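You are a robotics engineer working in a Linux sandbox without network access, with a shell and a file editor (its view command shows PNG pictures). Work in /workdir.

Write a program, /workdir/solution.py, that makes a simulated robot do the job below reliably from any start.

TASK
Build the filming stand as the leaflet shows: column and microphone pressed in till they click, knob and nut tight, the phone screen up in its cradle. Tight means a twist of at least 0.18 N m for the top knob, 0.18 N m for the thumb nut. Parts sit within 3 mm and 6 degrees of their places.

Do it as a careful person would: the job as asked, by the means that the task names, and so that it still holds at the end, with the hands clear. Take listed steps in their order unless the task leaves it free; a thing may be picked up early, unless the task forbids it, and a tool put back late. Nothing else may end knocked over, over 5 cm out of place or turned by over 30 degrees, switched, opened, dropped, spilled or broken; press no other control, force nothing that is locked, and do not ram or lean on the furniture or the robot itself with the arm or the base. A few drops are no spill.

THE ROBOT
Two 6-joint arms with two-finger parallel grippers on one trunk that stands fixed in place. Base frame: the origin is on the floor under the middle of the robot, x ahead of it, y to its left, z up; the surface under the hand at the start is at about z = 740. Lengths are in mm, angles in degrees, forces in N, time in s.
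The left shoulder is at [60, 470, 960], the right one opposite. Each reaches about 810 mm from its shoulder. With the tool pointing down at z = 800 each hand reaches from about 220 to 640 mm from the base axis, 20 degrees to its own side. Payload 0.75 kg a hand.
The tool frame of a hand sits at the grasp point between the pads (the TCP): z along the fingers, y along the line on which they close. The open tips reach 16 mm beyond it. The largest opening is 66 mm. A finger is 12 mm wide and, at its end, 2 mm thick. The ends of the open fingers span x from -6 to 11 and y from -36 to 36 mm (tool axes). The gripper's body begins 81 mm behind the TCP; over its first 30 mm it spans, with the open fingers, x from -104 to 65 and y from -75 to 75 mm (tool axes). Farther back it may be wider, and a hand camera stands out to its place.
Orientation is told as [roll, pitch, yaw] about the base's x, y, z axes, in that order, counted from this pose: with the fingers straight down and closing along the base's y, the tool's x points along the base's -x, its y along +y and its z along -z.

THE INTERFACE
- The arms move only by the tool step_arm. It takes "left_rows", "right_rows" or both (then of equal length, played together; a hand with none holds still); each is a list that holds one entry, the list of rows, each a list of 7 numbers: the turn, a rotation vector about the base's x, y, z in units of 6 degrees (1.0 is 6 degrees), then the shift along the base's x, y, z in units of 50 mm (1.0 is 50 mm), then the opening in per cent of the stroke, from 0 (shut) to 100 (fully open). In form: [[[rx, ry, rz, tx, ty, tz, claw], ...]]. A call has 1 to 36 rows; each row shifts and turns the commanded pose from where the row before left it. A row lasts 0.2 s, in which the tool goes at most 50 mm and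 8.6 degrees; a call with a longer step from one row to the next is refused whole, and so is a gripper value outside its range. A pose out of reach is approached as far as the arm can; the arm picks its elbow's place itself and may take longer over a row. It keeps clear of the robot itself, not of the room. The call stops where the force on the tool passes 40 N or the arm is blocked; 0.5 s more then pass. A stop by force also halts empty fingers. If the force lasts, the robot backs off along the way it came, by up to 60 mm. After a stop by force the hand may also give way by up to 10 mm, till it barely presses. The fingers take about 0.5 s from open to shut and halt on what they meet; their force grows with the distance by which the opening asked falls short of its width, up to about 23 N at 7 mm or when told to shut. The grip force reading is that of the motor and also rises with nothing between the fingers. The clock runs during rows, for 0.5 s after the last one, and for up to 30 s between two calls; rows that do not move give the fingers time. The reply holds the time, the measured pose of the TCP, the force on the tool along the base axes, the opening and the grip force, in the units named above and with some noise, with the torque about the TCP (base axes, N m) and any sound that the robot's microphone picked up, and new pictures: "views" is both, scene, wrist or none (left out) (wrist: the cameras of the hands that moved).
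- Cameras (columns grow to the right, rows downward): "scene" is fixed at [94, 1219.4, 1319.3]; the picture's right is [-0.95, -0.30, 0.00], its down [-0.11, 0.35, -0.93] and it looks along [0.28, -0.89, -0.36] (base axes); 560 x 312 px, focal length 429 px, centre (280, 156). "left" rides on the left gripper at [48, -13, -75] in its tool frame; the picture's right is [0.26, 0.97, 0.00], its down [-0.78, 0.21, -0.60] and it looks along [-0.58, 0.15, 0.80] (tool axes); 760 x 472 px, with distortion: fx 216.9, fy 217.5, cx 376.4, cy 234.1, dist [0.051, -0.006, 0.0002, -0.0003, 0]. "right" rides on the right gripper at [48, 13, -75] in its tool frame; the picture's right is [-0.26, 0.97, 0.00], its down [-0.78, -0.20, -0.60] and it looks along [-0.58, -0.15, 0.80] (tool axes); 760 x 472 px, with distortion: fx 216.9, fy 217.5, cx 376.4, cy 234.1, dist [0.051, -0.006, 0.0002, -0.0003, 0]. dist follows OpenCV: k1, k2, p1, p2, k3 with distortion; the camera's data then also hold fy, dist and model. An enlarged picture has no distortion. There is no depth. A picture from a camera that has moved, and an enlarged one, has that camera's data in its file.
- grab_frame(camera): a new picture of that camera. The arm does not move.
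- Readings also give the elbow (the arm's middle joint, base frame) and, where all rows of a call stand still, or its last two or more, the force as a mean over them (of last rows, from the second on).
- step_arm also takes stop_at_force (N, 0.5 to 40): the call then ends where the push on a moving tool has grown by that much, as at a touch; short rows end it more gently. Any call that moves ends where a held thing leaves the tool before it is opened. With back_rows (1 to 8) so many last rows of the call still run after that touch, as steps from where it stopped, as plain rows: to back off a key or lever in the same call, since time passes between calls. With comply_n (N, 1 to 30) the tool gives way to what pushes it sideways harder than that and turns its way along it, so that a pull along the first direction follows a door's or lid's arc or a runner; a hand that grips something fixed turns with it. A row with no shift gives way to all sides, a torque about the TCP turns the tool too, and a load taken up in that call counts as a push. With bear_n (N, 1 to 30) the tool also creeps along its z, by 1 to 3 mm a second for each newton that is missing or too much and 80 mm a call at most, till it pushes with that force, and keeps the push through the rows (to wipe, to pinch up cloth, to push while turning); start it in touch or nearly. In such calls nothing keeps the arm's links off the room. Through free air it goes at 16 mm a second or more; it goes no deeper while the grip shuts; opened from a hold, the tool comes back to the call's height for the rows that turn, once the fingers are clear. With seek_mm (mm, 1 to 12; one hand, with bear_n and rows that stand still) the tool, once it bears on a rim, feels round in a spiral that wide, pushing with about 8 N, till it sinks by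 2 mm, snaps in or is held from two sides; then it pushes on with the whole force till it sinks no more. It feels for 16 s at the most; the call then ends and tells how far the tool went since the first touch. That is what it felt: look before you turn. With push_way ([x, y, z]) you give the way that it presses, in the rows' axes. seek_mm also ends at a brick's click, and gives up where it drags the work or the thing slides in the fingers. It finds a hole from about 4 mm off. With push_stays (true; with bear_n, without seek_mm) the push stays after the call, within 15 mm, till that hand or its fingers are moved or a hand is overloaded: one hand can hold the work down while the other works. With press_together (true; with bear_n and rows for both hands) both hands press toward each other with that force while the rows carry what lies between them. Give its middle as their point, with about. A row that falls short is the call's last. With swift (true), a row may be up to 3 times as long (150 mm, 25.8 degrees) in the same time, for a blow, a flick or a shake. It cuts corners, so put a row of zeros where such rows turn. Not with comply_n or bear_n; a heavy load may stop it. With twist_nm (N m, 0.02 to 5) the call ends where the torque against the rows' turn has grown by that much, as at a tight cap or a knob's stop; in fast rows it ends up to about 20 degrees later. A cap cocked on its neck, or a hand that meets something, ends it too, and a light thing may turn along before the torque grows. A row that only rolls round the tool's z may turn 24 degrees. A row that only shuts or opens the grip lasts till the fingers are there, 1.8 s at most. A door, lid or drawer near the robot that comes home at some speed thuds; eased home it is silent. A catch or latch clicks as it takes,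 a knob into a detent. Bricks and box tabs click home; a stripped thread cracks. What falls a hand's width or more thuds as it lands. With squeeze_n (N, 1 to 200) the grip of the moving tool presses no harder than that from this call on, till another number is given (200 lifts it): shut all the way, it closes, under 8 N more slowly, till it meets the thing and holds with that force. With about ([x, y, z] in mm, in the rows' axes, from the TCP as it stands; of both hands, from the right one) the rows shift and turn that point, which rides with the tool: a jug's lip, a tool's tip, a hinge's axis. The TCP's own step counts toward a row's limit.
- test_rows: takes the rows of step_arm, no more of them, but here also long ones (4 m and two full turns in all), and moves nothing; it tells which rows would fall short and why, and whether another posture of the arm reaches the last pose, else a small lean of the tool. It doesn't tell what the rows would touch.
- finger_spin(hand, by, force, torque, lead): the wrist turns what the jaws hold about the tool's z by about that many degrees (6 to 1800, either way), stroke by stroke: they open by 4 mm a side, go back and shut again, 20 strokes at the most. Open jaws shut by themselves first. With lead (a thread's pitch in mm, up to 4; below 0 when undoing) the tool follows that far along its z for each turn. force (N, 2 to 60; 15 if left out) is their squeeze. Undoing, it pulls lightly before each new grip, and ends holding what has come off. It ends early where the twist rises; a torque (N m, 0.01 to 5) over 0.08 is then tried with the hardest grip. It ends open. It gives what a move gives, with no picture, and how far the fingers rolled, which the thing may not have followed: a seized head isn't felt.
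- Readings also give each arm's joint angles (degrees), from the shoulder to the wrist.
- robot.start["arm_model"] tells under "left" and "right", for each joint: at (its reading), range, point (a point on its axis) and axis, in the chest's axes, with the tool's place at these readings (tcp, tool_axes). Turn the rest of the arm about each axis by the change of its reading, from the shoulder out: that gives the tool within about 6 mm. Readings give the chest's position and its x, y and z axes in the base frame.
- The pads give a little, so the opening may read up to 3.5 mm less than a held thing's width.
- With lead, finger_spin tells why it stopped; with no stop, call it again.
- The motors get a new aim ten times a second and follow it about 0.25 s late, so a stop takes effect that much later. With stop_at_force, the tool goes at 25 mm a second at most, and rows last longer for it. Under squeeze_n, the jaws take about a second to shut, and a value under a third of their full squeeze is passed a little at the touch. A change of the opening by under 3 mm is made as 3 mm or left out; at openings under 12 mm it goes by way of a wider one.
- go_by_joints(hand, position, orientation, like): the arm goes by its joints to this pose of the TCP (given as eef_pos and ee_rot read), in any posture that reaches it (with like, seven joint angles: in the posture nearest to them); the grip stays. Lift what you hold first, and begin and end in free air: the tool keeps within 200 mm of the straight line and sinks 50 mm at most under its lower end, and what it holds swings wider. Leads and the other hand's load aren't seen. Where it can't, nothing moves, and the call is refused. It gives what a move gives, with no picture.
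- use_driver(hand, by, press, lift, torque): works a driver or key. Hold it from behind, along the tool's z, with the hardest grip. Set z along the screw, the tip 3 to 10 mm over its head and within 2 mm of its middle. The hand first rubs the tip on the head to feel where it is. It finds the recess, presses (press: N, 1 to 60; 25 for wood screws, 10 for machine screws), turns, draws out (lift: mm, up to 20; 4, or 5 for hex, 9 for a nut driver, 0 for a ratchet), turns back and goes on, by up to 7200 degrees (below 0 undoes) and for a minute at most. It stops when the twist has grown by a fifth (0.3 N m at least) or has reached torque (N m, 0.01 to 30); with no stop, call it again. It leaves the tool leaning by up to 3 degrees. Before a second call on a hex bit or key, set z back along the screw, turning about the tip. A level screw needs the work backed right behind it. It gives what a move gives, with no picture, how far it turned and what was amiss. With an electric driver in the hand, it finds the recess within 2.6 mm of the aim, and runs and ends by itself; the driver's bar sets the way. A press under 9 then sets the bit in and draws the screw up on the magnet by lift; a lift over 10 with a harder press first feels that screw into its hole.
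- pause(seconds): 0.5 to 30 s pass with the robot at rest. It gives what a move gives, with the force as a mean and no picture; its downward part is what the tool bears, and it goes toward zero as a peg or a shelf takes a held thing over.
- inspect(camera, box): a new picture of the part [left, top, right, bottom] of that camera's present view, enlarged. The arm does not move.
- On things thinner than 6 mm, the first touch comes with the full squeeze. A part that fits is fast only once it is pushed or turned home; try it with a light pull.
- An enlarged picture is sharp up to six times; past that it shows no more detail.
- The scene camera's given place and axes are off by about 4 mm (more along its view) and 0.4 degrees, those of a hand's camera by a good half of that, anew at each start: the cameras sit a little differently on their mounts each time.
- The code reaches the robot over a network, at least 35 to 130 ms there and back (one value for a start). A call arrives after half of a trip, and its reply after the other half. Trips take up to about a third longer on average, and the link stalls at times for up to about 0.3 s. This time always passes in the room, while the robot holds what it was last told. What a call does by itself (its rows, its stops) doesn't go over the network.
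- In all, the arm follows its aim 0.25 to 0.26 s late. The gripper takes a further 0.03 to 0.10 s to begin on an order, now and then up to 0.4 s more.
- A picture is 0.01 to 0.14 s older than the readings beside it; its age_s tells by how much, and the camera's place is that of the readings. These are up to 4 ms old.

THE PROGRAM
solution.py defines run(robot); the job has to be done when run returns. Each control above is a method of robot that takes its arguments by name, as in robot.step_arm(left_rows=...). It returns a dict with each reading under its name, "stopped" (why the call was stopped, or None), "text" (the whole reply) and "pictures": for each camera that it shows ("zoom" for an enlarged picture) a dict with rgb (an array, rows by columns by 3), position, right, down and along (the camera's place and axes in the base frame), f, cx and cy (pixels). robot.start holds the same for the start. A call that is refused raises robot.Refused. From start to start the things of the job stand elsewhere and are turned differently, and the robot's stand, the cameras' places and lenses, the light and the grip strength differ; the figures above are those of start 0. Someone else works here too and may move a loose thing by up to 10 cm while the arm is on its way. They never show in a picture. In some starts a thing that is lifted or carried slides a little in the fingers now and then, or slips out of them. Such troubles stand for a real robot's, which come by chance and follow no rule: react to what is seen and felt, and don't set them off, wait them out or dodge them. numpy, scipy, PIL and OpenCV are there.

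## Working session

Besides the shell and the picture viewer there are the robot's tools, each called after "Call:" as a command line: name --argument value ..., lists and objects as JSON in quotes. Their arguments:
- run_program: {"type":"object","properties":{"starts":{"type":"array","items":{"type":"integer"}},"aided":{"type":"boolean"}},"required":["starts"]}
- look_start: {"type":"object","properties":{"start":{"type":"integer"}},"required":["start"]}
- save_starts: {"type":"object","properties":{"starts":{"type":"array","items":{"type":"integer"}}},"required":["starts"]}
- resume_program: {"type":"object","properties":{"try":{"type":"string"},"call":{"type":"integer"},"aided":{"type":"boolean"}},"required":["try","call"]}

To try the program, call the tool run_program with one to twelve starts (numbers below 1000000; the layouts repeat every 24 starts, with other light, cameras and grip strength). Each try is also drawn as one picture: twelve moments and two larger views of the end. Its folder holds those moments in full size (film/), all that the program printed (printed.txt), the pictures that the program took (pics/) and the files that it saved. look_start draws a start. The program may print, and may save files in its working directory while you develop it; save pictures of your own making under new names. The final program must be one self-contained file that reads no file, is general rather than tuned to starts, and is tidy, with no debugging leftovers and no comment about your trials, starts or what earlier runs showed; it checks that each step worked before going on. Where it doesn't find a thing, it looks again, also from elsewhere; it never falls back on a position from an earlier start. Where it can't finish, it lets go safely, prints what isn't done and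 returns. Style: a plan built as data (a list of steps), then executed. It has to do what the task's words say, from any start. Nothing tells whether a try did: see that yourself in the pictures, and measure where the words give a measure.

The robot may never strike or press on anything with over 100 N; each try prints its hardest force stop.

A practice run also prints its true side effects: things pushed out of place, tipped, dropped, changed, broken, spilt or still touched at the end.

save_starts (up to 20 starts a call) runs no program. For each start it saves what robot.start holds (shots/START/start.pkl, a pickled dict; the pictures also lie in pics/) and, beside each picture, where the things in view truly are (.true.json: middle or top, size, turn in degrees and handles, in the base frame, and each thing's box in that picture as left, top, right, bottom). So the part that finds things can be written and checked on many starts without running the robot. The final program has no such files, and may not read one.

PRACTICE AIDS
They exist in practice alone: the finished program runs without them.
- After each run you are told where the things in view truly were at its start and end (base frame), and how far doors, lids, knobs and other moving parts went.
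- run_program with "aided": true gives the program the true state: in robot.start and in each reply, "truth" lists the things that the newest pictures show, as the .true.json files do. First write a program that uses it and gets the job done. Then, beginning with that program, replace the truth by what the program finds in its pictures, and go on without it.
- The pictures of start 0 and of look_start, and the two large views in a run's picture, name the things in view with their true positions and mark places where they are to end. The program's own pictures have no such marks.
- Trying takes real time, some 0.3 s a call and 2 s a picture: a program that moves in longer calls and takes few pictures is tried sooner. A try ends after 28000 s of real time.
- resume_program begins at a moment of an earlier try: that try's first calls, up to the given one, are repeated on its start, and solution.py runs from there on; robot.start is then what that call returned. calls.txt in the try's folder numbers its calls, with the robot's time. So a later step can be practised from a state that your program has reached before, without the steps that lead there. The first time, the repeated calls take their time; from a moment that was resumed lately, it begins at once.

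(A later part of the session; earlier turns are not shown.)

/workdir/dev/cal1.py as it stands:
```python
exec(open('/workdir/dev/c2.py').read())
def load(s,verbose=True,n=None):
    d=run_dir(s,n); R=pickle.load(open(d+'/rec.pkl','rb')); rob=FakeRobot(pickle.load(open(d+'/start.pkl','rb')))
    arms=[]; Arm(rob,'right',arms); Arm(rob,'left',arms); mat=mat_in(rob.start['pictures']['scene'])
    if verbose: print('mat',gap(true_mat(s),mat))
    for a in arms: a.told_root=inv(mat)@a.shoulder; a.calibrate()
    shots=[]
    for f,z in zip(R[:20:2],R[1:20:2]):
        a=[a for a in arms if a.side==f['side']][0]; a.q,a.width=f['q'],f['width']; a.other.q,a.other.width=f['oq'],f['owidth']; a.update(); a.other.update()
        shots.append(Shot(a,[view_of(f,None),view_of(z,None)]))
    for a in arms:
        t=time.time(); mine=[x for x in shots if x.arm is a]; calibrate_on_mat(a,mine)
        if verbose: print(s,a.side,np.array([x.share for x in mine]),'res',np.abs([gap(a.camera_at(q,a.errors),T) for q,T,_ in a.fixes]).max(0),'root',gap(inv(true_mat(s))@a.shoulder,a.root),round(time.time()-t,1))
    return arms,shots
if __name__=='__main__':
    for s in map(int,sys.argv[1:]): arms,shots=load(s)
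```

```bash
cd /workdir && cat src/j_skills.py dev/c2.py dev/p1.py dev/prep.py
```

```text
# ---------------------------------------------------------------------------
# Looking
# ---------------------------------------------------------------------------
PARKED = np.array([-20.0, -20.0, 105.0, 0.0, 90.0, 0.0])
# Where the right hand looks over its half of the table from: x, y, azimuth and tilt (the left one's are mirrored)
LOOKOUTS = [(-120, -260, 0, 12), (-20, -400, 75, 15), (30, -300, 140, 0), (-40, -140, -70, 5), (-150, -150, 35, 25)]
HAND_DOUBT, SEAT_DOUBT = (1.5, 1.5, 1.5, 0.25, 0.25, 0.25), (0.3, 0.3, 0.5, 0.4, 0.4, 0.8)
BASE_DOUBT, GRIP_DOUBT = (1.5, 1.5, 0.1, 0.03, 0.03, 0.6), (2, 0.6, 2, 1.5, 3, 1.5)


class Scout:
    """Keeps the room's picture of the world true."""

    def __init__(self, robot, room):
        self.robot, self.room, self.seats = robot, room, {}

    def park(self, arm):
        if np.abs(arm.q - PARKED).max() > 3:
            self.room.travel(arm, PARKED, Arm.STROKE)

    def shoot(self, arm):
        whole = arm.picture()
        return Shot(arm, [whole, arm.picture(whole.ground(np.array([(190, 10), (570, 250)])))])

    def sweep(self, arm):
        """Shots of the arm's half of the table from all its lookouts."""
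        shots = []
        for x, y, azimuth, tilt in LOOKOUTS:
            T = shifted(aimed(azimuth * arm.sign, tilt), (x, y * arm.sign, 280))
            inward = unit((arm.root[:3, 3] - T[:3, 3]) * (1, 1, 0))
            q = arm.joints(shifted(T, np.outer(np.arange(0, 300, 10), inward)))
            q[:, 4:] = q[:, 4:].clip(JOINT_LOW[4:] + 5, JOINT_HIGH[4:] - 5)
            room = clearance(arm.movers(np.nan_to_num(q), Arm.STROKE), self.room.obstacles() + arm.other.bodies, 30)
            costs = strain(q) + np.arange(len(q)) + crowding(room, 15, 30, 5)
            if np.isfinite(costs.min()):
                with suppress(Trouble):
                    self.room.travel(arm, q[costs.argmin()], Arm.STROKE)
                    shots.append(self.shoot(arm))
        self.park(arm)
        return shots

    def survey(self):
        """Finds the mat, calibrates the arms on it and finds the parts."""
        room, mat = self.room, mat_in(self.robot.start["pictures"]["scene"])
        for arm in room.arms:
            arm.sync()
        if mat is None:
            raise Trouble("the mat is nowhere to be seen")
        for arm in room.arms:
            arm.told_root = inv(mat) @ arm.shoulder
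            arm.calibrate()
        room.locate_stand()
        shots = []
        for arm in room.arms:
            for _ in range(3):
                own = self.sweep(arm)
                if calibrate_on_mat(arm, own) >= 3:
                    break
            else:
                raise Trouble(f"the {arm.side} camera doesn't show the mat clearly")
            shots += own
        room.locate_stand()
        room.things = []
        self.stock_up(shots)
        room.built = [body for body in room.things if body.name == "base"]

    def stock_up(self, shots):
        """Seeks in these shots the things that are not known yet."""
        things = self.room.things
        search = Search(shots, things)
        for kind in KINDS:
            for _ in range(max(1, sum(step.part == kind for step in PLAN)) - sum(body.name == kind for body in things)):
                things += filter(None, [search.find(kind)])

    def look_at(self, arm, part):
        """Measures a standing part afresh; returns whether it is still about where it was."""
        view, before = arm.picture(apply(part.world, part.shape.hull * 1.15)), part.T
        share, count = fit([view], [part], {part: (3, 3, 1, 1, 1, 3)}, self.room.things, (5, 3, 1.5, 1))[part]
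        self.last = share, count, gap(before, part.T)
        if share > 0.4 and count > 20:
            return True
        part.T = before
        return False

    def look_at_load(self, arm, radii=(4, 2, 1)):
        part = arm.held
        view = arm.picture(apply(part.world, part.shape.hull * 1.1))
        return fit([view], [part], {part: GRIP_DOUBT}, self.room.things, radii)[part]

    def study(self, arms, host, mouth, span, radii=(3, 1.5, 0.8)):
        """Measures, by the cameras of these arms, how the held part lies to its host around the mouth."""
        room, base = self.room, self.room.built[0]
        held = [arm.held for arm in arms if arm.held]
        points = mouth + span * np.vstack([circle(1, -0.5, n=8), circle(1, 1, n=8)])
        views = [arm.picture(points) for arm in arms]
        free = {base: BASE_DOUBT, **{arm.hand: HAND_DOUBT for arm in arms}, **{part: GRIP_DOUBT for part in held}}
        near = [body for body in room.built if body.shape.distance(apply(inv(body.world), mouth[None]), 200)[0] < 2 * span]
        free.update({body: SEAT_DOUBT for body in set(host.chain() + near) - {base}})
        scores = fit(views, held + near, free, room.things, radii, self.seats)
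        for arm in arms:
            arm.keep_trim()
        return scores


# ---------------------------------------------------------------------------
# Handling
# ---------------------------------------------------------------------------
class Builder:
    def __init__(self, robot):
        arms = []
        for side in ("right", "left"):
            Arm(robot, side, arms)
        self.room = Room(arms)
        self.scout = Scout(robot, self.room)

    def host_of(self, step):
        return next(body for body in self.room.built if body.name == step.host)

    def choose(self, step):
        """The part for a step, the holds of its next leg and whether that leg ends in its seat."""
        room, seat, options = self.room, self.host_of(step).world @ pose(step.seat), []
        parts = [body for body in room.things if body.name == step.part and body not in room.built]
        seats = [Holds(room, arm, parts[0], seat, step.clear + 20, drop) for arm in room.arms for drop in {0, step.drop}]
        for part in parts:
            picks = [Holds(room, arm, part, part.world, LIFT) for arm in room.arms]
            options += [(*best_carry(a, b), part, True) for a in picks for b in seats if a.arm is b.arm]
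            if min(option[0] for option in options) > 130:
                cost, holds = best_detour(part, picks, seats, room, room)
                options.append((cost + 40, holds, part, False))
        _, holds, part, final = min(options, key=lambda option: option[0])
        if holds is None:
            raise Trouble(f"no hand can bring the {step.part} to its place")
        return part, holds, final

    def approach(self, hold, goal, opening=None):
        """Takes the tool of a hold to a pose, with the other arm out of its way."""
        arm, q = hold.arm, hold.arm.joints(goal)
        if leeway(q) < -4:
            raise Trouble(f"the {arm.side} arm can't reach that far")
        postures = np.vstack([hold.postures, np.linspace(arm.q, q, 6)])
        if clearance(arm.movers(postures, Arm.STROKE, arm.load), arm.other.bodies, 40).min() < 25:
            self.scout.park(arm.other)
        self.room.travel(arm, q, opening)

    def pick(self, part, hold):
        arm = hold.arm
        arm.trim = np.eye(4)
        self.approach(hold, shifted(part.world @ hold.grasp, BACK_OFF * hold.way), hold.opening)
        if not self.scout.look_at(arm, part):
            raise Trouble(f"the {part.name} is not where it was")
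        goal = part.world @ hold.grasp
        arm.glide(shifted(goal, 22 * hold.way), 10)
        arm.glide(shifted(goal, 8 * hold.way), 6)
        arm.glide(shifted(goal, 0 * hold.way), 4)
        if norm(apply(arm.hand.T, PINCH) - apply(goal, PINCH)) > 1:
            arm.settle(goal, 0.8, 2, hold.way)
        seen = apply(inv(arm.hand.T), goal[:3, 3])
        arm.grip(0)
        if abs(arm.width - hold.width) > 4:
            raise Trouble(f"the {part.name} is not between the fingers")
        part.parent, part.T, arm.held = arm.hand, shifted(inv(hold.grasp), seen * (1, 0, 1)), part
        arm.lag_spread[:, 0, 0] += 0.1 ** 2
        arm.glide(shifted(arm.hand.T, LIFT * Z), 8)
        return self.scout.look_at_load(arm)

    def let_go(self, hold):
        arm, part = hold.arm, hold.arm.held
        arm.aim = arm.q + arm.lag[:, 0]
        arm.send([arm.aim])
        part.attach(None)
        arm.held = None
        arm.grip(hold.opening)
        arm.lag_spread[:, 0, 0] += 0.1 ** 2
        arm.glide(shifted(arm.hand.T, BACK_OFF * hold.way), 8)
        arm.trim = np.eye(4)

    def set_down(self, hold):
        arm, part = hold.arm, hold.arm.held
        self.approach(hold, shifted(hold.part.T @ inv(part.T), LIFT * Z))
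        self.scout.look_at_load(arm)
        goal = hold.part.T @ inv(part.T)
        arm.glide(shifted(goal, 8 * Z), 8)
        arm.glide(shifted(goal, -3 * Z), 3, free=False)
        self.let_go(hold)
        part.T = hold.part.T
        self.scout.look_at(arm, part)

    def fit_in(self, step, hold):
        room, arm, part, host = self.room, hold.arm, hold.arm.held, self.host_of(step)
        period = KINDS[part.name][1]
        turned = yaw_of(inv(hold.part.T @ hold.grasp @ part.T) @ hold.part.T)
        seat = pose(step.seat, spin(2, -(turned - wrap(turned, period) if period else turned)))

        def tool_at(height):
            return host.world @ shifted(seat, height * Z) @ inv(part.T)

        def height():
            return (inv(host.world) @ part.world)[2, 3] - seat[2, 3]

        self.approach(hold, tool_at(step.clear + 20))
        span = 70 if step.part in ("cradle", "phone") else 42
        mouth = apply(host.world @ seat, (step.gate + step.clear) / 2 * Z)
        points = mouth + np.vstack([circle(span / 3, z, n=6) for z in (2, 12)])
        sight = unit(mouth - (tool_at(step.clear + 5) @ arm.camera.T)[:3, 3])
        q = room.vantage(arm.other, points, [b for b in room.standing if b is not host],
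                         arm.movers(hold.postures, hold.opening), sight)
        if q is not None and np.abs(q - arm.other.q).max() > 0.5:
            arm.other.trim = np.eye(4)
            room.travel(arm.other, q, Arm.STROKE)
        arms = room.arms if q is not None else [arm]
        self.scout.study(arms, host, mouth + 8 * Z, span, (5, 3, 1.5, 0.8))
        arm.glide(tool_at(step.clear + 5), 5)
        self.scout.study(arms, host, mouth, span)
        if step.clear > step.gate:
            arm.glide(tool_at(step.gate + 5), 5)
        for attempt in range(24):
            if attempt % 4 == 3:
                arm.glide(tool_at(step.gate + 4), 5)
                self.scout.study(arms, host, mouth, span, (2, 1, 0.6))
            offset = 0.16 * np.sqrt(attempt) * spin(2, 137.5 * attempt)[:3, 0]
            arm.settle(shifted(tool_at(step.gate + 1.5), offset), 0.25, 3)
            arm.glide(shifted(tool_at(step.gate - 4.5), offset), 3, free=False)
            self.tap = attempt, step.gate - height(), (inv(host.world @ seat) @ part.world)[:2, 3]
            note("tap", *self.tap)
            if height() < step.gate - 2:
                break
        else:
            raise Trouble(f"the {part.name} doesn't go in")
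        level = step.gate - 4.5
        while level > hold.drop - 4:
            level = max(level - 20, hold.drop - 4)
            arm.glide(tool_at(level), 5, free=False)
            note("slide", level, height(), gap(host.world @ seat, part.world), arm.force)
            if height() > level + 8:
                break
        if step.finish == "click":
            for force in (10, 16, 22, 28):
                q = arm.joints(tool_at(height()))
                aim = arm.aims_along([q + (arm.joints(tool_at(height() - 1)) - q)])[0][0] + arm.push(q, -force * Z)
                text = arm.send(np.linspace(arm.aim, aim, 4)[1:])
                note("press", force, height(), gap(host.world @ seat, part.world), arm.force)
                if "click" in text:
                    break
        self.let_go(hold)
        part.parent, part.T = host, seat
        self.scout.seats[part] = seat
        room.built.append(part)
        self.scout.study(arms, host, apply(part.world, 20 * Z), span)
        note("seated", gap(seat, part.T))

    def build(self, step):
        for _ in range(3):
            part, (first, last), final = self.choose(step)
            self.pick(part, first)
            if final:
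                return self.fit_in(step, last)
            self.set_down(last)
import sys,pickle,json,time,glob,os
for f in sorted(glob.glob('/workdir/src/*.py')): exec(compile(open(f).read(),f,'exec'))
from PIL import Image
def overlay(view,bodies,hiders,S=1,gamma=.7,flip=True):
    im=cv2.resize((255*(view.rgb/255.)**gamma).astype(np.uint8),None,fx=S,fy=S,interpolation=cv2.INTER_CUBIC)
    for t in traces_of([view],bodies,hiders,1):
        uv=t.misses()[1]
        for q,m in zip(uv,t.matched()): cv2.circle(im,(int(((q[0]+.5)*S-.5)*16),int(((q[1]+.5)*S-.5)*16)),14,(0,255,0) if m else (255,0,0),-1,cv2.LINE_AA,4)
    return np.ascontiguousarray(im[::-1,::-1]) if flip else im
def tile(ims,cols,out='/workdir/dev/sheet.png',scale=1):
    h,w=max(i.shape[0] for i in ims),max(i.shape[1] for i in ims)
    W=np.zeros((h*((len(ims)+cols-1)//cols),w*cols,3),np.uint8)
    for i,im in enumerate(ims): W[(i//cols)*h:(i//cols)*h+im.shape[0],(i%cols)*w:(i%cols)*w+im.shape[1]]=im
    if scale!=1: W=cv2.resize(W,None,fx=scale,fy=scale,interpolation=cv2.INTER_AREA)
    Image.fromarray(W).save(out)
NAMES={'stand base':'base','square column':'column','microphone':'microphone','short spacer':'short spacer','long spacer':'long spacer','lamp yoke':'yoke','camera boom':'boom','thick washer':'washer','counterweight':'weight','top knob':'knob','thumb nut':'nut','spot lamp':'lamp','phone cradle':'cradle','phone':'phone'}
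CENTRE={'base':(0,0,21),'column':(0,0,109),'microphone':(0,0,37),'short spacer':(0,0,27.5),'long spacer':(0,0,37.5),'yoke':(-29,0,8),'boom':(-20,0,28),'washer':(0,0,4.5),'weight':(0,0,6),'knob':(0,0,12),'nut':(0,0,8),'lamp':(0,0,23),'cradle':(0,0,7.5),'phone':(0,0,4.5)}
def truth_things(s):
    seen={}
    for c in ('scene','left','right'):
        for t in json.load(open(f'/workdir/shots/{s}/pics/000_{c}.true.json'))['things']: seen[(t['name'],tuple(t['centre']))]=t
    return list(seen.values())
def true_mat(s):
    b=[t for t in truth_things(s) if t['name']=='stand base'][0]['centre']; return pose((b[0]+15,b[1],746))
def start_of(s): return pickle.load(open(f'/workdir/shots/{s}/start.pkl','rb'))
np.set_printoptions(precision=2,suppress=True,linewidth=200)
class FakeRobot:
    class Refused(Exception): pass
    def __init__(s,start): s.start=start
def run_dir(s,n=None):
    return sorted(d for d in glob.glob(f'/workdir/runs/*_start{s}') if os.path.exists(d+'/rec.pkl') and (n is None or int(os.path.basename(d)[:3]) in np.atleast_1d(n)))[-1]
def view_of(r,camera):
    return View(dict(rgb=r['rgb'],f=r['f'][0],fy=r['f'][1],cx=r['centre'][0],cy=r['centre'][1],dist=r['k']),camera)
exec(open('/workdir/dev/prep.py').read())
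import copy
def desc(h): 
    T=h.arm.frames(h.postures[0])[-1]; return '%s%.0f%s%s:%.0f'%(h.arm.side[0],180-tilt_of(T),'u' if T[2,0]<0 else '^','d' if h.drop else '',h.cost)
for s in map(int,sys.argv[1:]):
    arms,shots=cached(s); room=Room(arms); room.locate_stand()
    room.things=[Body(n,SHAPES[n],T) for n,T in pickle.load(open(f'/workdir/dev/found_{s}.pkl','rb'))]
    if s==7: [b for b in room.things if b.name=='column'][0].T=pose((100,-165,4))
    built={'base':room.things[0]}; done=room.built=[room.things[0]]; out=[]; t0=time.time()
    for st in PLAN:
        seat=built[st.host].world@pose(st.seat); txt=st.part[:5]+':'
        for leg in range(3):
            t=time.time(); res=[]
            for part in [b for b in room.things if b.name==st.part and b not in done]:
                picks=[Holds(room,a,part,part.world,40) for a in arms]; seats=[Holds(room,a,part,seat,st.clear+20,d) for a in arms for d in {0,st.drop}]
                res+=[(*best_carry(p,q),part,True,picks,seats) for p in picks for q in seats if p.arm is q.arm]
            c,h,part,direct,picks,seats=min(res,key=lambda r:r[0])
            if c>130:
                c2,h2=best_detour(part,picks,seats,room,room)
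                if c2+40<c: c,h,direct=c2,h2,False
            if h is None: txt+='NONE'+str([(x.arm.side[0],round(min(999,x.costs.min()))) for x in picks+seats]); break
            txt+='%.0f[%s|%s](%.0fs)'%(c,desc(h[0]),desc(h[1]),time.time()-t)
            if direct: break
            part.T=h[1].part.T; txt+=str(part.place.round())
        if leg or c>100: out.append(txt)
        part.T=seat; built[st.part]=part; done.append(part)
    print(s,'\n  '.join(out).replace('. ',' ').replace('.]',']'),round(time.time()-t0),flush=True)
exec(open('/workdir/dev/cal1.py').read().split("if __name__")[0])
import re
def cached(s):
    f=f'/workdir/dev/cache_{s}.pkl'
    if not os.path.exists(f):
        arms,shots=load(s,False)
        pickle.dump(([(a.told_root,a.errors,a.fixes) for a in arms],[(x.camera.T,0) for x in shots]),open(f,'wb'))
    A,S=pickle.load(open(f,'rb'))
    d=run_dir(s); R=pickle.load(open(d+'/rec.pkl','rb')); rob=FakeRobot(pickle.load(open(d+'/start.pkl','rb')))
    arms=[]; Arm(rob,'right',arms); Arm(rob,'left',arms); shots=[]
    for a,(r,e,fx) in zip(arms,A): a.told_root,a.errors,a.fixes=r,e,fx; a.calibrate()
    for f,z,(T,B) in zip(R[:20:2],R[1:20:2],S):
        a=[a for a in arms if a.side==f['side']][0]; a.q,a.width=f['q'],f['width']; a.other.q,a.other.width=f['oq'],f['owidth']; a.update(); a.other.update()
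        shots.append(Shot(a,[view_of(f,None),view_of(z,None)])); shots[-1].camera.T=T
    return arms,shots
def true_parts(s):
    M=inv(true_mat(s)); out=[]
    for t in truth_things(s):
        n=NAMES[t['name']]; out.append((n,apply(M,t['centre']),t['yaw']+90,t['tilt']))
    return out
```

```bash
cd /workdir && ls dev | head -100; ls runs; ls runs/017_start4; cat runs/017_start4/log.txt | cut -c1-260
```

```text
a3.py
ba1.pkl
ba1.py
ba2.pkl
ba2.py
c2.py
cache_0.pkl
cache_1.pkl
cache_13.pkl
cache_4.pkl
cache_5.pkl
cache_7.pkl
cache_8.pkl
cache_9.pkl
cal1.py
common.py
e1.py
e2.py
e3.py
err1.py
err2.py
f1.py
found_0.pkl
found_1.pkl
found_13.pkl
found_4.pkl
found_5.pkl
found_7.pkl
found_8.pkl
found_9.pkl
g1.py
g2.py
g3.py
hook.py
hook_rec.py
kp.py
leaf.py
leaf_a.png
leaf_b.png
leaf_b2.png
lf.py
lib0.py
lib1.py
lim.py
m1.py
o2.py
ortho.py
p1.py
plat.py
prep.py
pshapes.py
s1.py
scenes.png
sheet.png
sheet.py
snaps.py
tab.py
x1.py
x2.py
x3.py
x4.py
002_start1
003_start0
004_start0
005_start0
007_start0
008_start0
009_start0
010_start0
011_start0
012_start0
013_start0
014_start0
014_start1
015_start4
016_start0
016_start1
016_start13
016_start5
016_start7
016_start8
016_start9
017_start4
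018_start4
calls.txt
film
film.png
fits
log.txt
pics
printed.txt
solution.py
   3     4   > right joints allow a turn about the tool's z of: [130.0, -210.0]
   6     8   > right joints allow a turn about the tool's z of: [250.0, -90.0]
   9    12   > right joints allow a turn about the tool's z of: [290.0, -50.0]
  12    19   > right joints allow a turn about the tool's z of: [60.0, -280.0]
  15    24   > right joints allow a turn about the tool's z of: [150.0, -190.0]
  18    28   > right joints allow a turn about the tool's z of: [170.0, -170.0]
  19    34   > left joints allow a turn about the tool's z of: [220.0, -130.0]
  22    38   > left joints allow a turn about the tool's z of: [100.0, -240.0]
  25    42   > left joints allow a turn about the tool's z of: [60.0, -290.0]
  28    49   > left joints allow a turn about the tool's z of: [290.0, -50.0]
  31    54   > left joints allow a turn about the tool's z of: [200.0, -150.0]
  34    57   > left joints allow a turn about the tool's z of: [170.0, -170.0]
  34    57 stock_up base[-15   0   0] yoke[ 96 364   0] boom[-12 270   0] cradl[-134  330    0] phone[ -90 -200   12] colum[ 100 -165    0] colum[ 222 -389    8] lamp[  70 -388    1] lamp[ 120 -244    1] long [-22 388   0] short[-131  184    1] micro[ -90 -365
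  34    57 choose ===== column [ 222. -389.    8.] r8^ az-32 c0 | r80u az90 c0 [ 0.  0. 80.] True
  35    89   > right joints allow a turn about the tool's z of: [300.0, -40.0]
  36    89 fit001 look_at column 0.98/376 | column[ 0.  -0.2  1.7 -0.4 -0.3 -0.1]
  37    90   > right joints allow a turn about the tool's z of: [300.0, -40.0]
  38    91   > right joints allow a turn about the tool's z of: [300.0, -40.0]
  39    93   > right joints allow a turn about the tool's z of: [300.0, -40.0]
  40    94   > right joints allow a turn about the tool's z of: [300.0, -40.0]
  41    96   > right joints allow a turn about the tool's z of: [300.0, -40.0]
  41    96 settle [ 1.71  1.02 -0.61]
  42    97   > right joints allow a turn about the tool's z of: [300.0, -40.0]
  42    97 grip 0 19.20
  43    99   > right joints allow a turn about the tool's z of: [300.0, -40.0]
  44    99 fit002 look_at_load column 0.95/306 | column[ 0.2  0.4 -0.1 -1.1  0.6 -0.6]
  45   105   > right joints allow a turn about the tool's z of: [300.0, -40.0]
  46   112   > left joints allow a turn about the tool's z of: [80.0, -270.0]
  48   112 fit003 study column 0.94/444 base 0.87/719 | hand[ 0.6 -0.7 -1.1  0.  -0.2 -0.3] hand[-0.4  0.6 -0.2  0.2  0.   0.3] column[-0.1  0.   0.1  0.3  0.1  0.1]
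  49   114   > right joints allow a turn about the tool's z of: [300.0, -40.0]
  51   114 fit004 study column 0.95/516 base 0.91/698 | hand[-0.2  0.2  0.4  0.1 -0.  -0.1]
  52   116   > right joints allow a turn about the tool's z of: [300.0, -40.0]
  53   118   > right joints allow a turn about the tool's z of: [300.0, -40.0]
  54   120   > right joints allow a turn about the tool's z of: [300.0, -40.0]
  54   120 settle [0.06 0.3  0.27]
  55   121   > right joints allow a turn about the tool's z of: [300.0, -40.0]
  55   121 tap 0 0.29 [ 0.41 -0.17]
  56   123   > right joints allow a turn about the tool's z of: [300.0, -40.0]
  57   124   > right joints allow a turn about the tool's z of: [300.0, -40.0]
  58   126   > right joints allow a turn about the tool's z of: [300.0, -40.0]
  58   126 settle [-0.27 -0.19 -0.61]
  59   127   > right joints allow a turn about the tool's z of: [300.0, -40.0]
  59   127 tap 1 -0.27 [ 0.86 -0.89]
  60   129   > right joints allow a turn about the tool's z of: [300.0, -40.0]
  61   130   > right joints allow a turn about the tool's z of: [300.0, -40.0]
  62   132   > right joints allow a turn about the tool's z of: [300.0, -40.0]
  62   132 settle [ 1.47 -0.38  0.26]
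  63   133   > right joints allow a turn about the tool's z of: [300.0, -40.0]
  63   133 tap 2 0.38 [ 0.33 -0.3 ]
  64   134   > right joints allow a turn about the tool's z of: [300.0, -40.0]
  66   134 fit005 study column 0.94/530 base 0.91/694 | column[ 0.   0.3 -0.1 -0.1  0.1  0.2]
  67   136   > right joints allow a turn about the tool's z of: [300.0, -40.0]
  68   138   > right joints allow a turn about the tool's z of: [300.0, -40.0]
  69   139   > right joints allow a turn about the tool's z of: [300.0, -40.0]
  69   139 settle [-0.13 -0.5  -1.51]
  70   141   > right joints allow a turn about the tool's z of: [300.0, -40.0]
  70   141 tap 3 -0.14 [ 1.27 -0.77]
  71   142   > right joints allow a turn about the tool's z of: [300.0, -40.0]
  72   144   > right joints allow a turn about the tool's z of: [300.0, -40.0]
  73   145   > right joints allow a turn about the tool's z of: [300.0, -40.0]
  73   145 settle [0.74 0.32 0.55]
  74   147   > right joints allow a turn about the tool's z of: [300.0, -40.0]
  74   147 tap 4 0.03 [ 1.46 -0.86]
  75   148   > right joints allow a turn about the tool's z of: [300.0, -40.0]
  76   150   > right joints allow a turn about the tool's z of: [300.0, -40.0]
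  77   152   > right joints allow a turn about the tool's z of: [300.0, -40.0]
  77   152 settle [ 0.06 -0.88  0.4 ]
  78   153   > right joints allow a turn about the tool's z of: [300.0, -40.0]
  78   153 tap 5 3.78 [0.56 0.37]
  79   155   > right joints allow a turn about the tool's z of: [310.0, -40.0]
  79   155 slide 3.10 4.66 [-0.12  0.58  4.66 -0.12 -0.16  0.09] [-4.  -1.4  0.9]
  80   156   > right joints allow a turn about the tool's z of: [310.0, -40.0]
  80   156 slide -4 2.85 [0.1  1.1  2.85 0.49 0.35 0.18] [-6.4 -4.2  5. ]
  81   157   > right joints allow a turn about the tool's z of: [310.0, -40.0]
  81   157 press 10 2.80 [ 1.41 -5.41  2.81 -3.47 -2.4   1.93] [ 6.6  6.4 10.7]
  82   158   > right joints allow a turn about the tool's z of: [310.0, -40.0] heard: snap
  82   158 press 16 -12.09 [  1.52 -16.16 -12.06  -5.84  -2.19   2.22] [ 9.5  9.2 17.6]
  83   160   > right joints allow a turn about the tool's z of: [310.0, -40.0] stops so far: 1, the hardest at 40 N stopped in row 3 (right hand): the force on the tool passed its limit at 40 N (the readings are from after the stop); the commanded pose is now 
  84   161   > stops so far: 1, the hardest at 40 N
  84   161 TROUBLE the right arm was stopped (stopped in row 3 (right hand): the force on the tool passed its limit at 40 N (the readings are from after the stop); the commanded pose is now the measured one)
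Traceback (most recent call last):
  File "solution.py", line 1950, in run
    try: _run(Spy(robot))
         ~~~~^^^^^^^^^^^^
  File "solution.py", line 1959, in _run
    for step in PLAN[:LIMIT]: builder.build(step)
                              ~~~~~~~~~~~~~^^^^^^
  File "solution.py", line 1844, in build
    return self.fit_in(step, last)
           ~~~~~~~~~~~^^^^^^^^^^^^
  File "solution.py", line 1828, in fit_in
    text = arm.send(np.linspace(arm.aim, aim, 4)[1:])
  File "solution.py", line 925, in send
    raise Trouble(f"the {self.side} arm was stopped ({reply['stopped']})")
<run_path>.Trouble: the right arm was stopped (stopped in row 3 (right hand): the force on the tool passed its limit at 40 N (the readings are from after the stop); the commanded pose is now the measured one)
  84   161 real 174.48
```

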